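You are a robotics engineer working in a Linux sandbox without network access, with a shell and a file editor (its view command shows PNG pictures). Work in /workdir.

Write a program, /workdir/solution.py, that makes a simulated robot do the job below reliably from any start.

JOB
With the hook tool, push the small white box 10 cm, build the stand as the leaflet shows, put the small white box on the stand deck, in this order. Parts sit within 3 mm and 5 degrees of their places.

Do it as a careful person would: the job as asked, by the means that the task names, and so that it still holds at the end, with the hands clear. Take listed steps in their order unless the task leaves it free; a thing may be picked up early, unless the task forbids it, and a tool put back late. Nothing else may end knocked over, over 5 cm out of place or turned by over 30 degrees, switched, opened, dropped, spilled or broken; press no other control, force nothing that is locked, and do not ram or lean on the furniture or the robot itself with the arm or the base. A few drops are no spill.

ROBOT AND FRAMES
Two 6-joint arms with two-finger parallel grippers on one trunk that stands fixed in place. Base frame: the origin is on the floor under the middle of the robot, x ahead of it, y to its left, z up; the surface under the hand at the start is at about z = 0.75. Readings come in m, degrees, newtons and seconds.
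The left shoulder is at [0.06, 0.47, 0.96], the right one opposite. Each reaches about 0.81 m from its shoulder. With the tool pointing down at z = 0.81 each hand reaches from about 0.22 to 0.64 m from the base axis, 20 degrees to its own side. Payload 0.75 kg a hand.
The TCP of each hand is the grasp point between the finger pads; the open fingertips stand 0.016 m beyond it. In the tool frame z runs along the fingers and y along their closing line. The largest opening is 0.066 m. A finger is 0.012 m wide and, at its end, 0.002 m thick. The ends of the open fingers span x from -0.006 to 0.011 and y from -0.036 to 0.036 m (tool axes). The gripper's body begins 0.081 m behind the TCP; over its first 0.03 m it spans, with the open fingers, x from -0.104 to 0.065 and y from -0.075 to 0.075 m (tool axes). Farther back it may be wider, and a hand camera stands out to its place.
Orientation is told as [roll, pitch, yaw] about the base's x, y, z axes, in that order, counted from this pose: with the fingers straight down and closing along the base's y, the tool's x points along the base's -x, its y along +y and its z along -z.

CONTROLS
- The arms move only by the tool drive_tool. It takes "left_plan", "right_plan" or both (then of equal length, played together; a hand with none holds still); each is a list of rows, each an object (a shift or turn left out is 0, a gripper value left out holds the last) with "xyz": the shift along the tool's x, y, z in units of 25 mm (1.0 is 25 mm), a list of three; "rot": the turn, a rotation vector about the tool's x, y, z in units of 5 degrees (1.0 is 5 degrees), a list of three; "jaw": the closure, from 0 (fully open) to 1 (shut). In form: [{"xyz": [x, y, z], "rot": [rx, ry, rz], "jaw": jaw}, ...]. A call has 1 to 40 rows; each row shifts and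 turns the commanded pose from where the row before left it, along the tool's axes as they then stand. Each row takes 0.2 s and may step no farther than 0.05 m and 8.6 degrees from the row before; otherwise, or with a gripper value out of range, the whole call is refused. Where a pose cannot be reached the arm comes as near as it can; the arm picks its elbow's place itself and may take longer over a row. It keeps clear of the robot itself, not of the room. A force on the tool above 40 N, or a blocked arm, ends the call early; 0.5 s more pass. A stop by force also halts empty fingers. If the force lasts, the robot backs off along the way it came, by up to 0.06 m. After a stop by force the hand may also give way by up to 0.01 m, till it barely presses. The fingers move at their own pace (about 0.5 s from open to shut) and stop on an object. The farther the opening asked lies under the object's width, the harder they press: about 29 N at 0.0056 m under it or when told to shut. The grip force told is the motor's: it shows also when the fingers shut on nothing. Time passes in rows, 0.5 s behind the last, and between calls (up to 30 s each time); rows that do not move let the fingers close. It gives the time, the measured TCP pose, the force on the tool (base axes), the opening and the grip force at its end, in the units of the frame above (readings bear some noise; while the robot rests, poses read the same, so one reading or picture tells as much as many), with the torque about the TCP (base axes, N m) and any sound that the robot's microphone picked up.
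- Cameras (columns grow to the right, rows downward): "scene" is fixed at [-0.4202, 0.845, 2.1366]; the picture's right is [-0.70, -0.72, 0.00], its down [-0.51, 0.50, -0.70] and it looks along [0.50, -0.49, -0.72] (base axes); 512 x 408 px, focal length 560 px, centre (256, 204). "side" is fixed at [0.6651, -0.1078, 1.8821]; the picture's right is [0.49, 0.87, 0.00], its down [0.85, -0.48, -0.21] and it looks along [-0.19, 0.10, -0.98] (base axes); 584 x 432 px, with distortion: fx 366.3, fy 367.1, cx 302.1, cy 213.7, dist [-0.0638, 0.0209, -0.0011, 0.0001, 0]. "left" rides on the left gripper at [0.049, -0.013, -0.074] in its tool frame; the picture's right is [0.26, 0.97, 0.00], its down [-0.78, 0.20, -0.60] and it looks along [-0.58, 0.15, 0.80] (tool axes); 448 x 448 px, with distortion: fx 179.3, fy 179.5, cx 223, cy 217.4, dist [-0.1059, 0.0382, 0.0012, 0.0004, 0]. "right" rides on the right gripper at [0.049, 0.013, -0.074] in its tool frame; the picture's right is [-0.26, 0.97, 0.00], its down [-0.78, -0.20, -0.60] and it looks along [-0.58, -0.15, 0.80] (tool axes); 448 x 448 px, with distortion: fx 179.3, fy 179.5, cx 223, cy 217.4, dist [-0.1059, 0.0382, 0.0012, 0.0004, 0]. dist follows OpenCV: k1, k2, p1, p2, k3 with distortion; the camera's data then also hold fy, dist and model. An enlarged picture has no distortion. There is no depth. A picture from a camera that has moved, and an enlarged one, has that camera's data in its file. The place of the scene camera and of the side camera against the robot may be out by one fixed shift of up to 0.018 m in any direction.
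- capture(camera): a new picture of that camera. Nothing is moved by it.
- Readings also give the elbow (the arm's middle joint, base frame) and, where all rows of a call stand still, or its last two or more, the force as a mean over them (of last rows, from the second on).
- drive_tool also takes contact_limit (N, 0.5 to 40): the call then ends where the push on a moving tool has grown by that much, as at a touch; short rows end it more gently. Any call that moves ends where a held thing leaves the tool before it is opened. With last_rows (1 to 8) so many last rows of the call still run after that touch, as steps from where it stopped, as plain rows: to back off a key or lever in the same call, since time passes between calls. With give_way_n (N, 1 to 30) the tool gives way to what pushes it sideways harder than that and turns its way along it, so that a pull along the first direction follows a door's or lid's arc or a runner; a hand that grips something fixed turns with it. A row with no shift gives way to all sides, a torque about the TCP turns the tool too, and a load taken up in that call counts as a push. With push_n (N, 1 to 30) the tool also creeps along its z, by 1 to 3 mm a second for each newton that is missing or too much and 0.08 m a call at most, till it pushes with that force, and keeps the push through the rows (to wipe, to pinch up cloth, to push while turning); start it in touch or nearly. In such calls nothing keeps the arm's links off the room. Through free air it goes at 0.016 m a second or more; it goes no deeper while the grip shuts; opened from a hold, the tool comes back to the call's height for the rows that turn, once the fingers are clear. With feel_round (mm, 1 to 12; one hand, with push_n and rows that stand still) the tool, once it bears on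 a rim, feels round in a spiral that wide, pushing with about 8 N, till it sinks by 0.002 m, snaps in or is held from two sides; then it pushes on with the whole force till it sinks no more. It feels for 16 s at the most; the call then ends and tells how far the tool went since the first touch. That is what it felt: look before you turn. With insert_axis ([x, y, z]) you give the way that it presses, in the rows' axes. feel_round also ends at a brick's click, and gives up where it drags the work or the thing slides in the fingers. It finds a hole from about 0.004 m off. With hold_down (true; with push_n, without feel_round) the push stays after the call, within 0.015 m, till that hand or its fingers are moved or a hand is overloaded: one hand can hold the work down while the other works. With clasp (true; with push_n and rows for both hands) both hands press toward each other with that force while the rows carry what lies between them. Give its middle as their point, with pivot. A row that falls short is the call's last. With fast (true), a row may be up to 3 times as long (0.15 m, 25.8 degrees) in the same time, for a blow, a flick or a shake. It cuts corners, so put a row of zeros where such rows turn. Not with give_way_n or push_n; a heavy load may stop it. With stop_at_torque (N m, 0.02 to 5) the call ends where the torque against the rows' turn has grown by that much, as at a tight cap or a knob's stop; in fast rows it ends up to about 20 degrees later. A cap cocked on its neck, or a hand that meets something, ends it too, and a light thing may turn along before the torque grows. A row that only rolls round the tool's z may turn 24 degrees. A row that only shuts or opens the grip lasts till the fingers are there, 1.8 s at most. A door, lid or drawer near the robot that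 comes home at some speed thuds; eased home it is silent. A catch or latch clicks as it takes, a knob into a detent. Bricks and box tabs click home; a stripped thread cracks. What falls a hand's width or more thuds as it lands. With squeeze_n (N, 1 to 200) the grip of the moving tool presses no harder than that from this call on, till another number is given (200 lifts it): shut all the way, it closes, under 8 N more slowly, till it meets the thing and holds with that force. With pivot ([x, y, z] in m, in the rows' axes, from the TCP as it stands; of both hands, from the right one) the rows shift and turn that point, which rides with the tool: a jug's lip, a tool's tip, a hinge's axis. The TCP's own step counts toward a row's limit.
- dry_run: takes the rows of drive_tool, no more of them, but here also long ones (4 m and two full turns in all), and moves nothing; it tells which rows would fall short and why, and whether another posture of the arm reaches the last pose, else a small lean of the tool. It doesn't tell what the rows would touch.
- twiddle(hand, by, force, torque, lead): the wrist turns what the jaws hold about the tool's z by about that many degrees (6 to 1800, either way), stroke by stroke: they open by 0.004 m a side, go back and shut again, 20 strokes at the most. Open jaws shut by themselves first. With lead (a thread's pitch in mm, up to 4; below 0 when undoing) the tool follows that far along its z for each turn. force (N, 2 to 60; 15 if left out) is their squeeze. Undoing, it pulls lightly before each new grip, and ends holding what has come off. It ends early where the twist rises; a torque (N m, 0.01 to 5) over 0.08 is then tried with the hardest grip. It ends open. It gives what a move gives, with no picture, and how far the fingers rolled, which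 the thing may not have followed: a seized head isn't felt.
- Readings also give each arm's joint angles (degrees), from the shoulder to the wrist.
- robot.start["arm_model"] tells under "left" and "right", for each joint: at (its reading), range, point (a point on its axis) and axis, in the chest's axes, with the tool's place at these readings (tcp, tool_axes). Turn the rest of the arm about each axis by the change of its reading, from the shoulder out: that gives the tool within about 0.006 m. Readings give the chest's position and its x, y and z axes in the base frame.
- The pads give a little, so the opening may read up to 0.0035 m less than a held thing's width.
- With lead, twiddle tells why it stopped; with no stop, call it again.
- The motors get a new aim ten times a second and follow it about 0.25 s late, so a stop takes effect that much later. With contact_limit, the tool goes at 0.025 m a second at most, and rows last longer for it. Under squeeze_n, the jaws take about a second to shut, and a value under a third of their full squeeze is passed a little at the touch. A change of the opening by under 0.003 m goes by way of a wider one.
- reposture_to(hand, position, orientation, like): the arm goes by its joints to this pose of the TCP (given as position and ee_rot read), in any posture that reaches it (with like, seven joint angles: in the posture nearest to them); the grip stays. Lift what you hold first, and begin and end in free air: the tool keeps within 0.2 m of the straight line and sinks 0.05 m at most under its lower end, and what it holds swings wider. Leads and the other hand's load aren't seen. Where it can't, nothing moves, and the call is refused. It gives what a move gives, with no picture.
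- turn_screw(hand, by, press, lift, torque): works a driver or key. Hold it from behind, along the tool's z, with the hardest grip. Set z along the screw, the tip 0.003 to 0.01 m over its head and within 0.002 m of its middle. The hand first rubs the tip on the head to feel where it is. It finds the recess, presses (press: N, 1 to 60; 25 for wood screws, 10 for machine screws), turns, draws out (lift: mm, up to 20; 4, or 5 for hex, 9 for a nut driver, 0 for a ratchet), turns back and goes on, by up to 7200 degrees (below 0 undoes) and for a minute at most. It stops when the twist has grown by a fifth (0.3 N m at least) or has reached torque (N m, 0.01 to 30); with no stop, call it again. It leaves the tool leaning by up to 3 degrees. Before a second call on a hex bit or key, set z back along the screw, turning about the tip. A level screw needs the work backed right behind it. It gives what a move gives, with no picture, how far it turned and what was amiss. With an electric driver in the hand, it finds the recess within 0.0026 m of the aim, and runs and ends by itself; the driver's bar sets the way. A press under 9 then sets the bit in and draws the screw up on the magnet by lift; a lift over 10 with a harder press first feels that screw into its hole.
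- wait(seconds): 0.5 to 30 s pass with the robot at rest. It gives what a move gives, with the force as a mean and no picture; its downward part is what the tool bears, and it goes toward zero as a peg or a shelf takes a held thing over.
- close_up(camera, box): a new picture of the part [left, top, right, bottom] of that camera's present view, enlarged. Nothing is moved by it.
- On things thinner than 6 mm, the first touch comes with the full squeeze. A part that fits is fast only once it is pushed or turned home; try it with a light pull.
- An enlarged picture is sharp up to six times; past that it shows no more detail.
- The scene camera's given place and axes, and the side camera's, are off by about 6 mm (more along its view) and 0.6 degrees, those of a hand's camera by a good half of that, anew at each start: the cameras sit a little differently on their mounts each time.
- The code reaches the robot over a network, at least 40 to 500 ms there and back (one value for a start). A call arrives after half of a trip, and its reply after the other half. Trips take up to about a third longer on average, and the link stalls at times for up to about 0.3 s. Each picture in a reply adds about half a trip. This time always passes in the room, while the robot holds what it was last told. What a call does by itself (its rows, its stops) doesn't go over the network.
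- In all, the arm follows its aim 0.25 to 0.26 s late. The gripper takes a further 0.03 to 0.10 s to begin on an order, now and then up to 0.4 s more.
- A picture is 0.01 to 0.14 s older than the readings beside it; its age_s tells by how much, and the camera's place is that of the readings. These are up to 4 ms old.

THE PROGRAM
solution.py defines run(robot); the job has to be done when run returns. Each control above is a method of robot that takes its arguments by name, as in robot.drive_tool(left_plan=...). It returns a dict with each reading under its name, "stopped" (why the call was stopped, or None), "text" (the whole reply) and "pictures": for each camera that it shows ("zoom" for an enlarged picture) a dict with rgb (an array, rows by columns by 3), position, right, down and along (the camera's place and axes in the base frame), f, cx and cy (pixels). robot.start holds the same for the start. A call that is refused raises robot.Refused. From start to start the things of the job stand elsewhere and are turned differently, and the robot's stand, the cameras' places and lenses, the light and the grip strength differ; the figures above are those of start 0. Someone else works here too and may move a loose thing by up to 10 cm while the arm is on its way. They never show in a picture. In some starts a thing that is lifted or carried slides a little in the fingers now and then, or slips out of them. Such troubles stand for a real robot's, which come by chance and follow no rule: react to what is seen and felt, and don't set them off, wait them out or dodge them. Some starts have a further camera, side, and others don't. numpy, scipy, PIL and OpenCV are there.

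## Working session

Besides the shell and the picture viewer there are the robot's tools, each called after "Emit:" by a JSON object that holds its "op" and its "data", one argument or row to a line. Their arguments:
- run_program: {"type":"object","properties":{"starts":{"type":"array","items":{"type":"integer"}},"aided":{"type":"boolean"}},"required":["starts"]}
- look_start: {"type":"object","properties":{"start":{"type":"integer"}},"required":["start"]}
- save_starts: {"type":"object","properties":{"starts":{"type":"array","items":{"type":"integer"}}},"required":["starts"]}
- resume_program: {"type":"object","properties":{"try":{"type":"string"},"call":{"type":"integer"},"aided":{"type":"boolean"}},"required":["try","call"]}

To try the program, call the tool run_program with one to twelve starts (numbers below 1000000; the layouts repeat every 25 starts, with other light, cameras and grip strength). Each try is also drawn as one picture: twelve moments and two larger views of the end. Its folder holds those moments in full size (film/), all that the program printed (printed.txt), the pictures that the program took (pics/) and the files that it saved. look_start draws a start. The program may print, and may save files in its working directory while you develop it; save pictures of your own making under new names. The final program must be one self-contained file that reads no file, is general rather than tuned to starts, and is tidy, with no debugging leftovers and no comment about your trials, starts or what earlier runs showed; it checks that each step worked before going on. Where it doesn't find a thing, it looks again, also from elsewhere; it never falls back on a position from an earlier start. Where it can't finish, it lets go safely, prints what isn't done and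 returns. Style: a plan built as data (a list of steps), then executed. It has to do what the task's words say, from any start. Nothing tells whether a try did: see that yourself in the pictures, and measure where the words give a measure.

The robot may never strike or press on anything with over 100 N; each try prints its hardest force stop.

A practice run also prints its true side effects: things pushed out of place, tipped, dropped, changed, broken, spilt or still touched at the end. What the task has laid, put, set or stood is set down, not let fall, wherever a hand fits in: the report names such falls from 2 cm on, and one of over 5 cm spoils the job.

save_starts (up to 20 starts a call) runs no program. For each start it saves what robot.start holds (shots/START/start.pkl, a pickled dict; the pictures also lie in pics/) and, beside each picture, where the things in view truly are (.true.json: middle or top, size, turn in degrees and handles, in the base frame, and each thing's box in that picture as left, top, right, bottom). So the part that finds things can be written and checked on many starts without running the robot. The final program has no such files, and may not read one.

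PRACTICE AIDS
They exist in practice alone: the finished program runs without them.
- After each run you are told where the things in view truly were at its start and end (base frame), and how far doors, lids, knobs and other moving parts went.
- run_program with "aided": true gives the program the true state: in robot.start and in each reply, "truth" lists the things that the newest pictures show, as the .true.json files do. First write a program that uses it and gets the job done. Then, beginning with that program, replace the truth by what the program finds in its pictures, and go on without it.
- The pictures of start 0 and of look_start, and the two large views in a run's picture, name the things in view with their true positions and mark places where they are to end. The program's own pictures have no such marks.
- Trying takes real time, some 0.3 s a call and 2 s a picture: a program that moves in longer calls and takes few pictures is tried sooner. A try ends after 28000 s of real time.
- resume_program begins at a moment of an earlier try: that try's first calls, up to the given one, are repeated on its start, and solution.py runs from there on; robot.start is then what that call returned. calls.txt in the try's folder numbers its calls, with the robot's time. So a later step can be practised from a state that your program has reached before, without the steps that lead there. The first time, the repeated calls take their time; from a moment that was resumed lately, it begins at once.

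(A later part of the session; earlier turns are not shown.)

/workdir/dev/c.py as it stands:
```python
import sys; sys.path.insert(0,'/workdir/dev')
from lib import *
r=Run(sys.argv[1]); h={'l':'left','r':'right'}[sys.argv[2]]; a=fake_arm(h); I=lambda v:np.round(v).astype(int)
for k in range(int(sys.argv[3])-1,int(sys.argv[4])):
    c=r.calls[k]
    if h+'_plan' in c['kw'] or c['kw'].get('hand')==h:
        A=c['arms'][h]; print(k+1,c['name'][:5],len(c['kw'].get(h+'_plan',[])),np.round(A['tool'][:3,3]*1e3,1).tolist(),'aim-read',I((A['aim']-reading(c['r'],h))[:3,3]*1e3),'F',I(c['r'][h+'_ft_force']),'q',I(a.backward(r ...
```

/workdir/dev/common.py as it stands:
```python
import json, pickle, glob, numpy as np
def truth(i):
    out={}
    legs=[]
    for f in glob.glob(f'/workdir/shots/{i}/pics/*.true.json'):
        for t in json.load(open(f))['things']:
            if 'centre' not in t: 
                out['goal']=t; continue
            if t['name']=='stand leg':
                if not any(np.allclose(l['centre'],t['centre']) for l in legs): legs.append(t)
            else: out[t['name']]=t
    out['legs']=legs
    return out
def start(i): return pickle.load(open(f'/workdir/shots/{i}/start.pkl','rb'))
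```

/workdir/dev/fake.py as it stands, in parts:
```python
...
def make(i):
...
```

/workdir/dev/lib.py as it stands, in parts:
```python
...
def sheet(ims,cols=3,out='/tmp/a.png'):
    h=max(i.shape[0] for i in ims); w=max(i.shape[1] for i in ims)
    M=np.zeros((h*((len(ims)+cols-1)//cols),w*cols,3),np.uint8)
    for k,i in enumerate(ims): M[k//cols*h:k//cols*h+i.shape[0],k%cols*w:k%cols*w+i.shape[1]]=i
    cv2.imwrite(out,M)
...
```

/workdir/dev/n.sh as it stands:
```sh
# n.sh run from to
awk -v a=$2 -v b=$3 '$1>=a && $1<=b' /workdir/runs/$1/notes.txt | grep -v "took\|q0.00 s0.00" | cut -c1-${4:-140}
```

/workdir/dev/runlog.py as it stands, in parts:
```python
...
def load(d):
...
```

View /tmp/a.png

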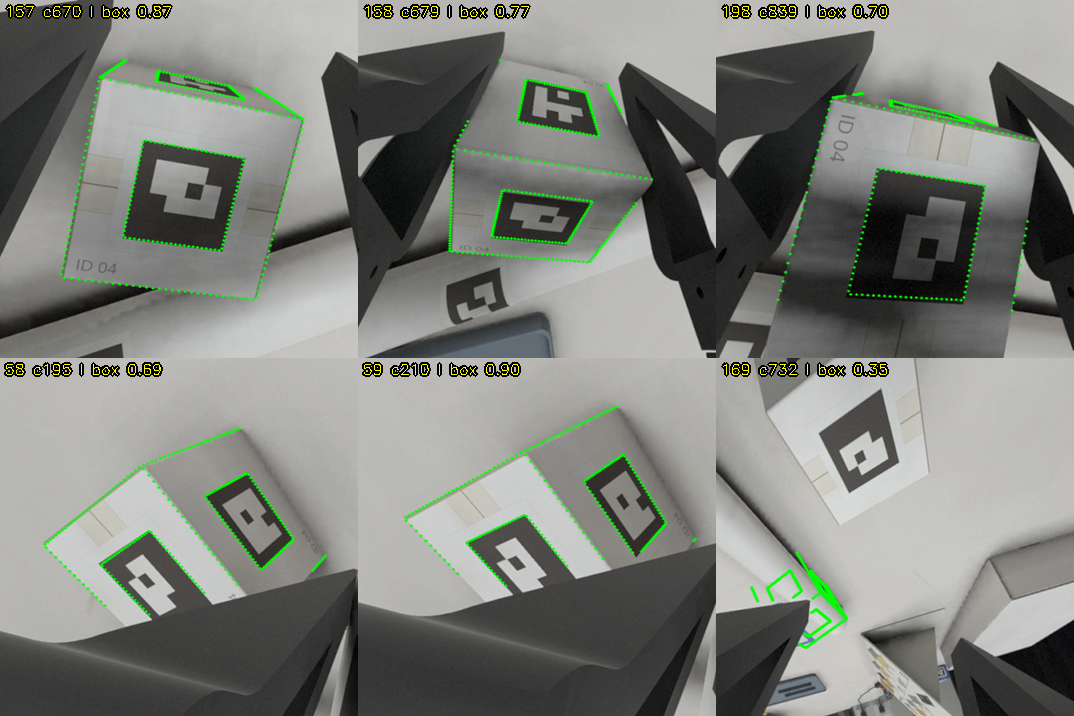

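```bash
cd /workdir && bash dev/n.sh 024_start113 140 210 150; python dev/c.py 024_start113 l 152 164; echo; bash dev/n.sh 024_start115 730 790 150;  python dev/c.py 024_start115 l 746 755; echo; bash dev/n.sh 024_start115 275 312 150; python dev/c.py 024_start115 l 288 296
```

```text
140 p43 sight r blue post q0.95 s1.00 ok at [277.9 -441.3 748.2] [-0.5 0.3 0.0] d[0.3 -0.9 -0.2] 
140 == push the box with the hook (406 s)
145 p44 sight l box q0.83 s1.00 ok at [729.5 287.0 754.0] [-0.1 0.1 18.0] d[-0.0 -0.2 1.4] 
148 p45 sight l hook q0.86 s1.00 ok at [612.2 453.0 780.5] [-1.3 1.5 -82.8] d[-1.2 -0.4 1.1] 
148 take hook l36 leeway 13
152 p46 sight l hook q0.93 s0.43 ok at [612.6 455.9 778.2] [-1.1 0.9 -83.3] d[0.4 3.0 -2.2] 
156 settle 1 nudges, miss [-0.2 -0.9 -0.7 0.2 -0.1 -0.1]
159 p47 hold l hook q0.84 w39.1 [0.5 0.8 -1.6 0.7 1.4 -0.5] 
160   STOP 160 stopped in row 12 (left hand): the held thing left the tool; the commanded pose is now the measured one
163 Trying to push the box with the hook: the hook has left the fingers.
163 release hook at [755.5 436.6 857.6] [-0.1 -8.1 -162.1] w0.0
169 p48 seek hook at [583.7 291.4]: 1
172 p49 sight l hook q0.88 s0.92 ok at [617.6 447.1 782.2] [-2.0 1.6 -82.9] d[3.0 0.1 -1.6] 
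175 p50 sight l box q0.81 s1.00 ok at [729.6 287.4 753.4] [-0.2 -0.3 18.2] d[0.0 0.4 -0.6] 
178 p51 sight l hook q0.86 s0.90 ok at [618.2 446.8 779.8] [-0.9 1.4 -82.9] d[0.6 -0.3 -2.3] 
178 take hook l35 leeway 19
182 p52 sight l hook q0.94 s0.44 ok at [617.6 449.3 776.8] [0.1 -0.2 -83.6] d[-0.6 2.6 -3.1] 
190 settle 3 nudges, miss [0.8 -0.4 -0.4 -0.1 0.2 0.2]
193 p53 hold l hook q0.90 w39.1 [0.6 0.6 -0.8 -1.3 0.8 -0.2] 
196 p54 hold l hook q0.81 w39.1 [-0.2 0.1 0.3 0.1 -0.0 -0.1] 
197 p55 sight l box q0.80 s0.21 ok at [732.5 286.8 753.1] [-0.2 -0.0 18.3] d[3.0 -0.6 -0.2] 
202 settle 2 nudges, miss [0.2 -2.1 -2.2 0.2 -0.1 0.3]
205 settle 1 nudges, miss [-0.0 -2.1 -2.7 0.3 -0.6 0.1]
208 p56 sight l box q0.72 s0.16 ok at [632.1 254.4 753.3] [-0.2 -0.1 19.3] d[1.2 1.1 -0.3] 
208 pushed 105.5
208 == lay the hook down (560 s)
153 drive 2 [620.7, 301.5, 829.4] aim-read [ 3 -1  8] F [ 6 -2  4] q [ -18   50   57    5   64 -119] w55.9
154 drive 10 [626.0, 304.0, 790.6] aim-read [4 0 6] F [-5  1  6] q [ -18   53   58    4   59 -118] w55.9
155 repos 0 [627.0, 304.2, 787.0] aim-read [6 0 8] F [-19   6   4] q [ -18   54   58    4   59 -118] w55.9
157 drive 5 [628.9, 304.1, 787.1] aim-read [4 0 8] F [-5  2  5] q [ -18   54   57    5   59 -118] w39.1
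158 drive 11 [626.7, 302.8, 808.5] aim-read [11 -2 41] F [ 10  -4 -11] q [ -18   52   56    4   62 -117] w39.1
160 drive 23 [623.6, 326.9, 873.4] aim-read [-7 66 25] F [-5  3  1] q [-14  48  50  -1  75 -93] w0.0
161 repos 0 [623.4, 326.7, 869.9] aim-read [0 0 4] F [-5  1  2] q [-14  49  51  -1  74 -93] w0.0
162 drive 15 [613.3, 391.9, 888.9] aim-read [3 1 9] F [-8 -1  0] q [ -3  49  47 -14  86 -21] w0.0
163 repos 0 [613.3, 391.9, 888.9] aim-read [3 1 9] F [-8  0  1] q [ -3  49  47 -14  86 -21] w0.0
164 drive 2 [613.7, 392.9, 889.4] aim-read [3 0 9] F [0 0 4] q [ -3  49  47 -14  86 -21] w55.9

730 release box at [307.4 31.3 841.5] [0.4 0.6 28.6] w60.2
735 p169 sight l deck q0.93 s0.47 ok at [309.6 29.3 833.0] [-0.3 -0.8 -151.5] d[0.1 0.1 -1.8] 
736 p170 sight l box q0.72 s1.00 ok at [306.6 30.3 839.4] [0.1 1.2 28.7] d[-0.9 -1.2 -0.3] 
736 sits box True dz 2.0 xy 3.0
736 == put the hook back (1604 s)
739 p171 sight l hook q0.88 s0.99 ok at [516.0 435.1 774.3] [-0.8 0.6 -75.3] d[0.1 1.5 -2.9] 
739 take hook l13 leeway 26
743 p172 sight l hook q0.96 s0.51 ok at [515.6 435.1 776.2] [-1.1 0.8 -75.6] d[-0.3 0.0 1.9] 
747 settle 1 nudges, miss [-0.4 0.0 -0.7 -0.1 -0.3 -0.1]
750 p173 hold l hook q0.85 w39.4 [0.3 -0.4 0.7 0.3 0.2 -0.0] 
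751   STOP 751 stopped in row 12 (left hand): the held thing left the tool; the commanded pose is now the measured one
752 Trying to put the hook back: the left arm was stopped (stopped in row 12 (left hand): the held thing left the tool; the commanded pose is now the 
752 release hook at [529.3 503.7 850.3] [-3.9 2.3 -69.5] w0.0
758 p174 seek hook at [682.3 336.8]: 1
761 p175 sight l hook q0.89 s0.97 ok at [530.1 435.2 776.9] [-1.7 1.1 -76.8] d[-0.4 -1.3 2.3] 
762 p176 sight l hook q0.89 s0.97 ok at [530.3 435.2 776.9] [-1.6 1.1 -76.8] d[0.2 -0.0 0.0] 
762 take hook l13 leeway 24
766 p177 sight l hook q0.96 s0.51 ok at [530.5 436.0 776.0] [-1.2 0.8 -77.0] d[0.1 0.8 -0.9] 
770 settle 1 nudges, miss [0.4 0.1 -0.7 0.0 0.0 -0.0]
773 p178 hold l hook q0.88 w39.4 [0.2 -0.4 0.4 0.2 0.2 -0.0] 
776 p179 hold l hook q0.85 w39.4 [0.1 -0.1 0.0 0.1 0.2 0.0] 
779 settle 1 nudges, miss [0.2 0.6 -0.3 -0.1 0.1 -0.1]
780 release hook at [579.5 497.5 776.8] [-1.7 1.4 -75.3] w39.4
786 p180 sight l hook q0.87 s1.00 ok at [579.6 496.7 775.8] [-1.6 1.0 -75.2] d[0.1 -0.8 -1.0] 
786 == clear the hands (1693 s)
788 Done.
788 calls 788 pics 181 clock 1698.7 cpu 395
746 repos 0 [552.6, 281.9, 785.5] aim-read [ 5 -1  6] F [-19   8   3] q [-22  42  80   7  51  47] w56.2
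748 drive 5 [553.1, 281.8, 785.4] aim-read [ 4 -1  7] F [-10   5   3] q [-22  42  80   7  51  46] w39.4
749 drive 11 [549.7, 281.6, 807.7] aim-read [11 -4 34] F [ -2   0 -11] q [-22  40  80   6  54  47] w39.4
751 drive 17 [585.2, 354.6, 860.4] aim-read [ 36  -9 -46] F [22 -6 -2] q [-14  38  72   4  65  52] w0.0
752 repos 0 [583.3, 355.0, 856.2] aim-read [2 0 4] F [-11   3   2] q [-14  38  72   4  65  52] w0.0
753 drive 2 [583.1, 355.3, 854.8] aim-read [ 2 -1  6] F [1 0 4] q [-13  38  72   4  65  52] w55.4
754 drive 11 [577.2, 351.3, 898.3] aim-read [ 5 -3 29] F [-2  0 -8] q [-14  35  70   3  70  53] w55.4
755 drive 2 [577.0, 350.6, 900.0] aim-read [ 5 -2 28] F [-2  1 -9] q [-14  34  70   3  71  53] w66.0

276 p69 sight r blue post q0.94 s1.00 ok at [328.9 -121.5 749.5] [-0.2 0.1 165.3] d[0.3 -0.1 -1.0] 
276 take base l162 leeway 19
283 p70 sight l base q0.91 s0.52 ok at [439.7 177.2 750.1] [0.1 0.0 171.9] d[-0.1 -0.4 0.4] 
289 settle 2 nudges, miss [-0.9 -0.5 -0.1 0.2 -0.2 -0.0]
292   STOP 292 stopped in row 38 (left hand): the held thing left the tool; the commanded pose is now the measured one
293 Trying to draw the base within reach: the left arm was stopped (stopped in row 38 (left hand): the held thing left the tool; the commanded pose is
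293 release base at [304.7 38.1 749.4] [-0.3 -0.0 171.9] w0.0
299 p71 seek base at [304.6 38.0]: 1
302 p72 sight l base q0.90 s1.00 ok at [327.6 69.5 750.8] [0.0 -0.0 -166.4] d[-0.0 -0.3 0.4] 
303 p73 sight l base q0.91 s1.00 ok at [327.7 69.4 750.8] [0.0 -0.0 -166.4] d[0.1 -0.1 0.0] 
303 take base r213 leeway 15
309 p74 sight r base q0.88 s0.53 ok at [328.0 68.1 749.8] [0.3 0.2 -166.5] d[0.3 -1.3 -1.0] 
288 repos 0 [382.3, 146.5, 782.5] aim-read [ 1 -2  4] F [-3  2  4] q [-41  40  86 -10  64 149] w45.0
290 drive 5 [382.4, 146.9, 782.2] aim-read [ 1 -2  4] F [-3  3  5] q [-41  40  86 -10  64 149] w20.8
291 drive 5 [381.9, 147.4, 782.6] aim-read [ 8 -7 25] F [ -1   1 -14] q [-41  40  86 -10  64 149] w20.8
292 drive 40 [247.6, 6.5, 784.3] aim-read [-20 -27   8] F [  6 -12   1] q [-63  45  74 -12  67 128] w0.0
293 repos 0 [247.1, 7.8, 781.4] aim-read [ 1 -1  3] F [-1  1  4] q [-63  45  74 -12  67 128] w0.0
294 drive 2 [244.6, 7.9, 779.8] aim-read [ 3 -1  4] F [-1  1  5] q [-64  46  74 -12  67 128] w45.4
295 drive 11 [254.4, 7.1, 822.9] aim-read [ 6 -7 28] F [-3  3 -8] q [-63  43  71 -12  74 127] w45.4
296 drive 2 [255.1, 7.0, 823.3] aim-read [ 5 -7 27] F [ 1 -3 -7] q [-63  43  71 -12  74 127] w66.0
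```

```bash
cd /workdir && bash dev/n.sh 024_start110 150 200 150; python dev/c.py 024_start110 r 168 182; python dev/c.py 024_start110 l 160 182; echo; bash dev/n.sh 024_start109 140 215 150;  python dev/c.py 024_start109 l 160 182
```

```text
153 p44 hold l hook q0.83 w39.1 [1.6 -0.4 -1.7 -1.1 1.1 -0.6] 
154 p45 sight l box q0.61 s0.45 ok at [747.4 357.2 748.1] [0.2 0.1 -24.6] d[1.2 -1.5 -0.2] 
159 settle 2 nudges, miss [-0.8 -1.6 -2.3 0.3 -0.4 0.1]
162 settle 1 nudges, miss [0.2 -0.7 -1.1 0.4 -0.0 0.1]
165 p46 sight l box q0.47 s0.44 NO at [652.4 294.2 748.1] [0.1 0.2 -26.3] d[-7.9 -0.9 0.1] 
168 p47 sight r box q0.22 s1.00 NO at [663.0 304.8 748.2] [0.2 0.1 -25.3] d[2.7 9.6 0.2] 
171 p48 sight r box q0.17 s1.00 NO at [660.2 290.7 748.0] [0.2 0.1 -29.9] d[-0.1 -4.4 -0.0] 
176 p49 seek box at [660.3 295.0]: 1
177   STOP 177 stopped in row 4 (right hand): the force on the tool passed its limit at 40 N (the readings are from after the stop); the commanded pos
181 p50 sight r box q0.92 s1.00 ok at [661.1 306.2 749.4] [-0.2 0.0 -54.8] d[-0.0 0.2 0.2] 
186 p51 hold l hook q0.85 w39.1 [-1.1 0.3 1.3 0.8 -0.4 0.3] 
187 p52 sight l box q0.98 s0.27 ok at [657.5 305.2 749.0] [0.1 0.1 -54.3] d[-3.6 -0.9 -0.3] 
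190 settle 1 nudges, miss [-0.1 -0.5 -2.4 0.1 -0.2 0.0]
195 settle 2 nudges, miss [-0.5 -1.1 -2.1 0.3 -0.3 0.0]
198 p53 sight l box q0.83 s0.18 ok at [653.4 301.1 748.9] [0.1 0.1 -53.3] d[1.6 -0.1 -0.1] 
198 pushed 109.5
198 == lay the hook down (517 s)
169 drive 16 [340.5, 133.3, 1022.1] aim-read [-1 -2 41] F [ 1  0 -7] q [ 76  44  43 -43  60  23] w66.0
170 repos 0 [340.4, 133.7, 1025.4] aim-read [-1 -2 38] F [-1 -7 -8] q [ 76  44  43 -43  61  23] w66.0
174 drive 10 [470.4, 103.2, 994.9] aim-read [ 3 -2 11] F [4 8 7] q [56 49 37 -7 49  5] w66.0
175 repos 0 [471.9, 102.1, 993.6] aim-read [ 1 -1 12] F [ 7 12  7] q [56 49 38 -7 49  5] w66.0
177 drive 18 [473.0, 100.4, 989.3] aim-read [  96 -170    8] F [13 18  6] q [56 49 38 -6 48  5] w66.0
178 repos 0 [472.4, 100.1, 982.5] aim-read [1 0 7] F [-4 -6  1] q [56 49 39 -6 49  5] w66.0
179 drive 18 [574.2, -71.4, 974.1] aim-read [ 0 -1 33] F [27 13 -1] q [ 26  43  59  57  56 -83] w66.0
180 repos 0 [574.1, -71.4, 974.2] aim-read [ 0 -1 33] F [24 12 -1] q [ 26  43  59  58  56 -83] w66.0
182 drive 27 [304.8, -461.4, 1041.5] aim-read [-2  0  5] F [11  2  6] q [  3 -28 121  -4  77   3] w66.0
160 drive 38 [504.6, 353.1, 807.2] aim-read [ 7 -4 23] F [18 -3 -8] q [-10  31  97 -15  48 -37] w39.1
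161 repos 0 [504.8, 352.9, 807.8] aim-read [ 7 -2 23] F [ 19  -3 -10] q [-10  31  97 -15  48 -37] w39.1
163 drive 5 [514.4, 360.4, 808.1] aim-read [7 0 8] F [-18   3  -1] q [ -9  33  94 -15  50 -36] w39.1
164 drive 11 [511.8, 361.0, 875.4] aim-read [ 9 -1 27] F [ -2   0 -12] q [ -9  26  91 -13  60 -40] w39.1
172 drive 20 [373.7, 414.6, 1038.7] aim-read [-3  0 11] F [10 -1  0] q [ -3 -11 107 -11  79 -47] w39.1
173 repos 0 [372.9, 414.9, 1038.8] aim-read [-2  0 11] F [11  0 -2] q [ -3 -11 107 -11  79 -47] w39.1

140 p42 sight l hook q0.94 s0.51 ok at [581.2 340.5 776.0] [-1.4 0.7 -78.2] d[1.1 1.5 -1.7] 
150 settle 4 nudges, miss [0.3 -0.4 2.0 -0.1 -0.3 -0.1]
153 p43 hold l hook q0.88 w38.7 [0.3 -0.1 -0.1 -0.0 -0.5 -0.2] 
156 p44 hold l hook q0.75 w38.7 [-0.1 0.0 0.3 -0.7 -0.8 0.4] 
157 p45 sight l box q0.73 s0.85 ok at [735.0 267.6 748.2] [-0.2 0.3 30.4] d[0.5 -0.9 -0.5] 
166 settle 4 nudges, miss [0.3 -0.6 1.3 0.8 -0.1 -0.1]
171 settle 2 nudges, miss [0.9 1.5 2.1 0.4 -0.1 -0.2]
174 p46 sight l box q0.73 s0.89 ok at [677.9 362.6 748.8] [-0.3 0.4 31.2] d[-3.0 2.7 1.0] 
174 pushed 110.9
174 == lay the hook down (450 s)
174 Trying to lay the hook down: the left arm has no free way.
175 Trying to lay the hook down: the left arm has no free way.
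181 p47 hold l hook q0.83 w38.7 [0.7 0.0 -0.7 0.8 -3.4 -0.3] 
184 settle 1 nudges, miss [-0.4 -0.2 -0.4 -0.1 -0.2 0.0]
185 release hook at [567.5 423.0 773.2] [0.4 -0.3 -71.9] w38.7
188 == draw the base within reach (492 s)
191 p48 sight l base q0.88 s1.00 ok at [431.4 8.1 749.4] [0.1 -0.0 10.5] d[0.0 -0.2 -0.6] 
191 take base l93 leeway 24
195 p49 sight l base q0.89 s0.78 ok at [431.8 8.5 749.5] [0.2 0.1 10.5] d[0.4 0.3 0.1] 
199 settle 1 nudges, miss [-0.3 0.2 -1.2 -0.1 -0.1 -0.1]
203 release base at [330.8 7.9 751.1] [0.6 -0.5 11.9] w21.4
209 p50 sight l base q0.26 s1.00 NO at [331.1 6.9 751.2] [0.6 -0.5 12.5] d[0.2 -1.0 0.1] 
212 p51 sight l base q0.27 s1.00 NO at [330.3 6.4 751.2] [0.6 -0.5 12.5] d[-0.5 -1.4 0.0] 
215 p52 seek base at [330.7 7.7]: 1
161 repos 0 [572.0, 99.8, 849.1] aim-read [ 6 -4 41] F [ 14  -9 -10] q [-36  47  61   3  49 -75] w38.7
163 repos 0 [571.5, 100.0, 851.0] aim-read [ 7 -6 42] F [  6  -5 -10] q [-36  47  61   3  49 -75] w38.7
165 repos 0 [572.0, 99.4, 854.7] aim-read [ 8 -5 40] F [ -4   4 -10] q [-36  47  60   3  50 -75] w38.7
167 drive 34 [511.7, 205.3, 858.7] aim-read [ 5 -2 26] F [ 16 -10  -6] q [-30  26  97  -1  33 -66] w38.7
168 repos 0 [511.6, 205.4, 858.4] aim-read [ 4 -2 25] F [ 17 -10  -6] q [-30  26  97  -1  33 -66] w38.7
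170 repos 0 [510.9, 206.1, 856.9] aim-read [ 3 -2 15] F [11 -5 -2] q [-30  26  98  -1  32 -66] w38.7
172 drive 5 [516.6, 193.9, 854.7] aim-read [ 5 -4 11] F [-16  10   0] q [-31  28  94   0  34 -68] w38.7
173 drive 11 [515.7, 193.1, 923.0] aim-read [ 5 -2 33] F [ -1   0 -12] q [-31  23  89  -1  46 -67] w38.7
175 drive 11 [513.8, 193.9, 946.7] aim-read [ 4 -2 32] F [ -1   1 -12] q [-31  21  86  -1  51 -67] w38.7
176 drive 11 [512.2, 195.5, 971.0] aim-read [ 3 -2 32] F [  2   0 -10] q [-31  20  83  -1  56 -67] w38.7
177 drive 19 [438.4, 461.3, 1039.8] aim-read [-3  1 12] F [15  0  2] q [ -1 -11 109   0  61 -69] w38.7
178 repos 0 [438.3, 461.9, 1039.9] aim-read [-3  0 12] F [14  1  1] q [ -1 -11 109   0  61 -70] w38.7
179 drive 39 [611.0, 281.1, 808.7] aim-read [ 6 -4 12] F [-24   5   0] q [-11  49  64 -26  60  73] w38.7
180 repos 0 [611.0, 280.7, 808.8] aim-read [ 6 -3 12] F [-24   5   0] q [-11  49  64 -26  60  73] w38.7
182 drive 7 [610.2, 279.9, 791.4] aim-read [ 7 -3 11] F [-23   5   2] q [-13  51  63 -21  60  70] w38.7
```

```bash
cd /workdir && ls shots | tr '\n' ' '; ls shots/0/pics; cat dev/fakeall.sh; ls dev; cat dev/fake*.py | head -90
```

```text
0 1 10 11 12 13 14 15 16 17 18 19 2 20 21 22 23 24 25 26 27 28 29 3 4 5 6 7 8 9 000_left.json
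000_left.png
000_left.true.json
000_right.json
000_right.png
000_right.true.json
000_scene.json
000_scene.png
000_scene.true.json
000_side.json
000_side.png
000_side.true.json
cd /workdir; export OMP_NUM_THREADS=1 OPENBLAS_NUM_THREADS=1
python dev/fake.py $(seq 0 2 24) > /tmp/o0 2>&1 & python dev/fake.py $(seq 1 2 24) > /tmp/o1 2>&1; wait; cat /tmp/o0 /tmp/o1 | sort -n
python -c "
import sys; sys.path.insert(0,'dev')
from lib import *
sheet([cv2.imread('/tmp/f%02d.png'%i) for i in range(25)],5)"
boxmoves.py
build.py
c.py
cal1.py
cal2.py
cal3.py
cal4.py
common.py
d1.py
d2.py
drags.py
ed.py
explib.py
f2.py
f3.py
fake.py
fakeall.sh
fric.py
full.py
fuzz.py
fuzzall.sh
fzv.py
ins.py
jlog.py
l1.py
l2.py
lib.py
m1.py
m2.py
mont.py
n.sh
odd.py
old_seek.py
p.py
push.py
runlog.py
s1.py
slides.py
sweep.py
t.py
t2.py
tail.py
v.py
v0.py
x1.py
x2.py
x3.py
x4.py
x5.py
x6.py
x7.py
x8.py
x9.py
xc.py
"""Kinematic-only run of the job on true layouts."""
import sys; sys.path.insert(0,'/workdir/dev')
import lib; from lib import *
from common import truth,start
import traceback
class Robot:
    class Refused(Exception): pass
    def __init__(s,i): s.start=start(i); s.rows=0
def setread(a,T):
    R=a.link.readings; R[a.side+'_position']=T[:3,3]; R[a.side+'_ee_rot']=Rotation.from_matrix(T[:3,:3]@DOWN).as_euler('xyz',True)
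def drive(a,rows,**k):
    a.link.robot.rows+=len(rows); setread(a,a.aim)
    for r in rows:
        if 'jaw' in r: a.link.readings[a.side+'_grip_width']=a.grip.width if r['jaw']==1 else WIDEST*(1-r['jaw'])
Arm.drive=drive; Arm.lag=lambda a,j:0; Arm.strain=lambda *a:0; Arm.nudge=lambda a,g:(setattr(a,'aim',g),setread(a,g)); Arm.anchor=lambda a:1
Bench.sight=lambda *a:True
def ch(b,a): a.load.pose=a.tool@a.hold; return True
lib.see_hold=ch; lib.sits=lambda *a:True; Arm.press=lambda a,*k:setattr(a.link,'clicked',True); lib.print=lambda *a:0
TIP=[0]
def tpd(box):
    if TIP[0]: TIP[0]-=1; return box.pose@spin(np.random.randint(4)*np.pi/2)
lib.tipped=tpd
def make(i):
    T=truth(i); b=Bench(Robot(i))
    b.base.pose=tp(T['stand base']); b.box.pose=tp(T['small white box']); b.hook.pose=tp(T['hook tool'],0)@pose((-.2085,-.0835,0)); b.deck.pose=tp(T['stand deck'],-.016)
    for l,t in zip(b.legs,T['legs']): l.pose=tp(t)
    for c,p in b.posts.items():
        t=T.get(c+' marker post',dict(centre=[.3,-.5+.05*len(c),.77],yaw=0,foot_top_z=[.75],tilt=0)); p.pose=tp(t)
        if t['tilt']>60: p.pose=flat(*t['centre'][:2],float(__import__('os').environ.get('LY',50))*DEG,.758)@pose(axes=turn(90*DEG*Y))@pose(-p.centre)
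    b.trays[0].pose=tp(T['leg tray']); b.trays[1].pose=tp(T['deck tray']) if 'deck tray' in T else flat(.38,-.36,-np.pi/2)
    h=b.hook.pose; b.leaflet.pose=tp(T['box stand leaflet'])@pose((0,-.094,0)) if 'box stand leaflet' in T else flat(.68,place(h,(.44,0,0))[1]-.26,-np.pi/2)
    for t in b.things: t.home=t.pose
    return b
def paint(im,b,things,col):
    P=lambda p:tuple(map(int,(190-p[1]*280,280-p[0]*280)))
    for t in things:
        for q in cover(t.shape,t.pose) if isinstance(t,Thing) else cover(*t): cv2.circle(im,P(q),max(1,int(q[3]*280)),col,-1)
def desc(a,g):
    return '%s%d'%(a.side[0],(list(a.load.grips)+list(a.load.knobs)).index(g))
if __name__=='__main__':
  for i in map(int,sys.argv[1:]):
    b=make(i); im=np.full((240,380,3),255,np.uint8); paint(im,b,b.things,(200,200,200)); out=[]; t0=time.time()
    def tk(b,a,t,g,tool,f=take): f(b,a,t,g,tool); out.append('%s:%s/%d'%(t.name[:4],desc(a,g),a.leeway(a.tool)/DEG))
    def rl(a,f=release): out[-1]+='>%d'%(a.leeway(a.tool)/DEG); f(a)
    def bs(b,h,f=best_stroke):
        r=f(b,h); o=b.box.pose[:3,3]
        if len(h)==1 and b.holder(b.hook):
            s=r[1]; w=unit((s[3]-s[1])[:3,3]); paint(im,b,[(HOOK,s[1])],(255,180,120)); b.next=flat(*(o)[:2],bearing(w))
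        return r
    def st(a,*k,f=Arm.settle if not hasattr(Arm,'_s') else Arm._s):
        Arm._s=f; f(a,*k)
        if getattr(b,"next",None) is not None: b.box.pose=b.next; b.next=None
    lib.take,lib.release,lib.best_stroke,Arm.settle=tk,rl,bs,st
    try:
        clear_hands(b); push_box(b); paint(im,b,[b.box],(0,0,255)); lay_hook(b); paint(im,b,[b.hook],(0,160,0)); draw_base(b); paint(im,b,[b.base],(0,0,0))
        paint(im,b,b.posts.values(),(255,0,255))
        for k in range(4): fit_leg(b,k)
        fit_deck(b)
        for c in PINS: fit_post(b,c)
        check_deck(b); put_box(b); return_hook(b); clear_hands(b)
    except Failed as e: out.append('FAILED %s @%s'%(e,[f.name for f in traceback.extract_tb(e.__traceback__)][1:]))
    print(i,'%.0fs rows %d'%(time.time()-t0,b.link.robot.rows),' '.join(out),flush=True); cv2.putText(im,str(i),(5,20),0,.6,(0,0,0)); cv2.imwrite('/tmp/f%02d.png'%i,im)
```

```bash
cd /workdir && cat > dev/top.py <<'E'
import sys; sys.path.insert(0,'/workdir/dev')
from fake import *
import json,os
ims=[]
S=190
for i in range(25):
    fs=[f for f in glob.glob('/workdir/shots/*/pics/000_side.png')+glob.glob('/workdir/runs/*/pics/000_side.png') if int(re.findall(r'(\d+)/pics',f)[0])%25==i and '025_' not in f]
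    if not fs: fs=['/workdir/shots/%d/pics/000_scene.png'%i]
    f=fs[0]; d=json.load(open(f[:-3]+'json')); R=np.array([d['right'],d['down'],d['along']]).T
    K=np.array([[d['f'],0,d['cx']],[0,d.get('fy',d['f']),d['cy']],[0,0,1]])
    v,u=np.indices((int(1.15*S),int(1.9*S))); P=np.c_[1.25-v.ravel()/S,.95-u.ravel()/S,np.full(u.size,.76)]
    px=cv2.projectPoints((P-d['position'])@R,np.zeros(3),np.zeros(3),K,np.array(d.get('dist',[0]*5),float))[0].reshape(*u.shape,2).astype(np.float32)
    im=cv2.remap(cv2.imread(f),px,None,cv2.INTER_LINEAR); lo,hi=make(i).field
    Q=lambda p:(int((.95-p[1])*S),int((1.25-p[0])*S)); cv2.rectangle(im,Q(lo),Q(hi),(0,255,0)); cv2.putText(im,str(i),(5,20),0,.6,(0,255,255)); ims.append(im)
sheet(ims,5)
E
python dev/top.py
```

```text
(no output)
```

View /tmp/a.png

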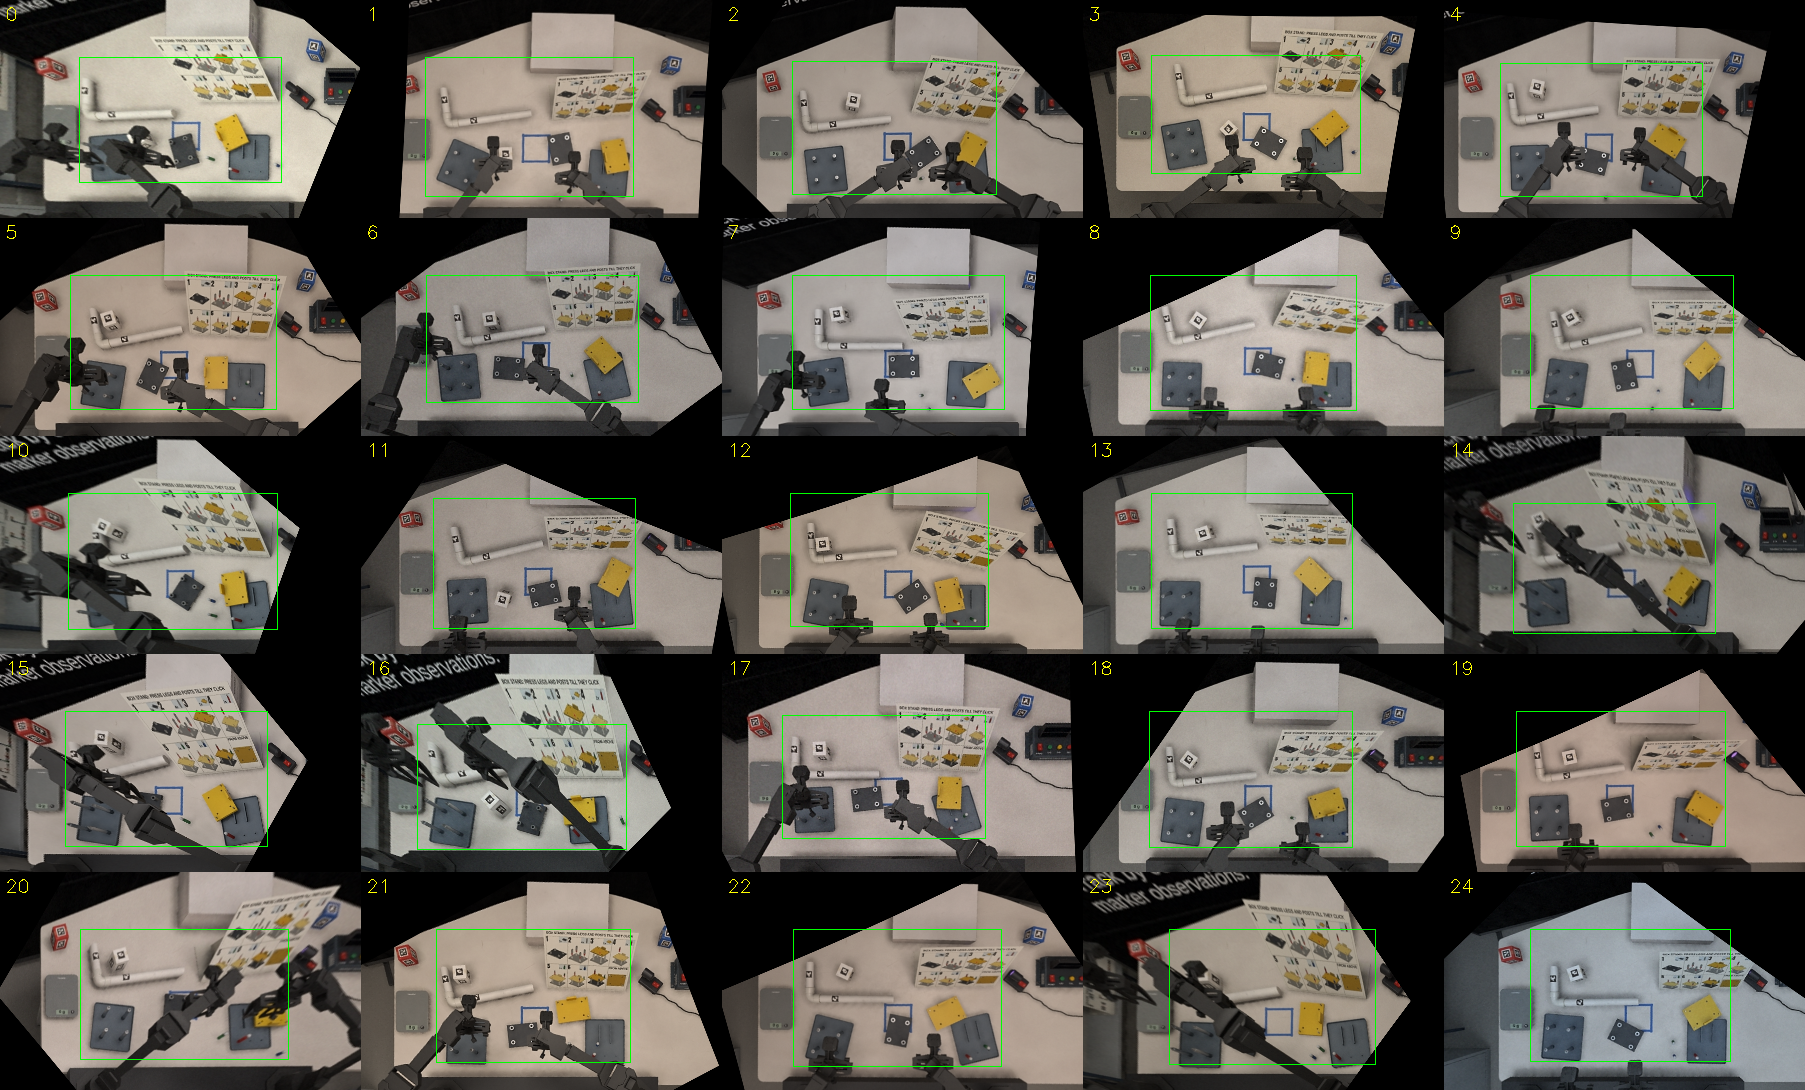

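```bash
cd /workdir && for d in runs/023_* runs/024_*; do echo "$d: $(grep -E 'take box|hold . box|left the tool|box has left' $d/notes.txt | sed -E 's/^[0-9]+ //; s/p[0-9]+ hold . box q[0-9.]+ w([0-9.]+) \[([-0-9.]+) [-0-9.]+ ([-0-9.]+) [-0-9.]+ ([-0-9.]+) .*/(\2,\3,\4)/; s/take box (...?) leeway.*/| \1/; s/.*left the tool.*/LOST/; s/.*has left.*/LOST/' | tr '\n' ' ')"; done | cut -c1-900
```

```text
runs/023_start103: | l0 (-1.7,-1.4,2.9) (-0.3,0.3,0.1) (0.6,-0.7,0.6) | l1 (-2.8,1.1,-1.5) (3.2,-1.2,3.1) (-3.3,0.9,-2.8) | l2 (-0.8,0.8,0.5) (0.4,-0.5,0.1) (-0.2,0.3,0.4) | l3 (0.2,-0.6,-0.5) (-0.6,-0.5,-0.9) (0.0,-0.1,-0.4) | l0 (-0.4,0.0,0.3) (-1.4,-2.1,2.6) (0.0,0.0,0.3) | l1 (-1.3,-2.5,2.2) (1.4,-0.6,0.9) (-3.9,-2.8,3.0) | l8 (-0.1,0.4,-0.1) (-0.2,-0.4,1.3) | l8 (-0.8,0.9,-0.5) (0.3,-0.8,1.6) | l12 (1.0,-3.1,-0.9) (-0.1,-0.2,-0.4) | l8 (-0.0,-0.1,0.6) (-2.5,-0.5,0.9) 
runs/023_start40: | l0 (0.5,-0.4,0.0) (-1.0,1.3,0.7) (-1.5,-1.8,3.1) | l1 (0.2,-0.6,-0.3) (-0.1,-1.9,2.7) (0.2,-0.1,0.3) | l2 (0.1,-0.2,-0.2) (0.2,-0.2,0.6) (-0.0,0.0,0.4) | l3 (-0.5,-0.8,-0.7) (3.3,-2.0,-2.7) LOST LOST | l12 (-0.7,0.2,-0.9) (-0.1,-0.2,-0.4) | l0 (-6.3,-3.4,-0.3) (0.4,-0.5,0.3) (-0.2,0.0,0.3) | l1 (0.3,-0.5,0.0) (0.5,-0.4,0.6) (0.1,-0.1,0.3) | l8 (-0.5,0.2,-0.8) (0.2,-1.1,1.4) | l8 (-1.0,0.7,-0.9) (-2.1,-2.4,2.6) | l8 (-0.0,-0.1,0.1) (-0.5,0.1,0.3) | l8 (0.4,-0.4,-0.1) (-1.3,1.3,-1.0) 
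runs/023_start44: | l0 (-4.0,-3.2,-0.2) (-0.1,0.2,0.6) (-0.1,-0.2,-0.1) | l1 (-4.3,1.0,-3.1) (4.3,-2.0,3.5) (-0.0,0.1,0.3) | l2 (-0.5,0.6,-0.1) (-1.6,-2.7,3.3) (-0.9,0.6,-0.0) | l3 (0.8,-1.1,-0.4) (1.6,-2.3,-3.1) (0.6,-0.8,-1.0) | l0 (2.1,-2.7,12.7) LOST LOST | l8 (-0.8,0.4,0.6) (-0.8,1.2,-0.8) | l0 (-0.3,-0.4,-0.2) LOST LOST 
runs/023_start71: | l0 (-1.2,-0.2,0.6) (0.3,-0.4,0.5) (-0.1,-0.1,0.4) | l1 (-3.7,0.9,-3.4) (2.3,-1.1,1.9) (-1.3,0.1,0.2) | l2 (-0.7,-0.9,-0.4) (-0.0,-0.0,0.7) (-0.8,-1.2,1.7) | l3 (0.6,-1.1,0.1) (-0.7,-0.2,-1.0) (0.1,-0.0,-0.2) | l0 (0.1,-0.7,-0.8) (0.1,-0.2,0.6) (0.1,-0.1,0.3) | l1 (-1.5,-1.8,-1.7) (1.5,-0.7,1.8) (-0.5,-2.2,3.3) | l8 (-0.4,-0.9,0.3) (0.2,0.0,0.4) | l8 (3.5,-4.3,23.5) (-0.0,0.1,0.3) | l8 (-0.6,-1.1,-0.4) (-0.0,0.2,0.5) | l8 (0.4,-0.4,0.2) (-1.7,-1.5,2.7) 
runs/024_start104: | l0 (-0.8,-3.9,22.2) LOST LOST | l1 (-4.1,-2.8,-0.7) (0.2,-0.1,0.5) (0.2,-0.1,0.2) 
runs/024_start105: | l2 (-2.7,-0.0,-0.1) (-0.1,0.1,0.2) (0.0,-0.1,0.2) 
runs/024_start106: | l0 (-0.9,0.8,0.5) (0.3,-0.5,0.5) (0.0,-0.0,0.5) 
runs/024_start107: | l0 (-0.8,0.5,-0.1) (0.3,-0.3,0.3) (-0.2,0.3,0.2) 
runs/024_start108: | l1 (1.0,-0.4,1.5) (0.3,-0.7,-0.1) (-0.1,-0.1,0.5) 
runs/024_start109: | l1 (0.9,-1.6,1.1) (0.2,-0.1,0.4) (-0.0,-0.0,0.1) 
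runs/024_start110: | l1 (-2.7,-4.5,0.8) (-0.0,0.0,0.1) (-0.1,0.1,0.0) 
runs/024_start111: | l0 (0.1,-0.8,0.1) (-0.3,-0.0,0.0) (-0.0,-0.0,0.2) 
runs/024_start112: | l0 (0.1,-0.2,0.0) (0.0,-0.2,0.6) (0.1,0.1,0.1) 
runs/024_start113: LOST | l1 (-4.1,-0.8,-1.1) (-0.2,-0.1,0.5) (-0.3,0.2,-0.1) 
runs/024_start114: | l0 (-5.7,-3.6,0.3) (-0.8,-1.5,1.7) (0.1,-0.1,0.2) 
runs/024_start115: LOST LOST | l1 (-4.4,-4.2,0.2) (0.3,-0.1,0.3) (-0.0,-0.0,0.0) LOST LOST 
```

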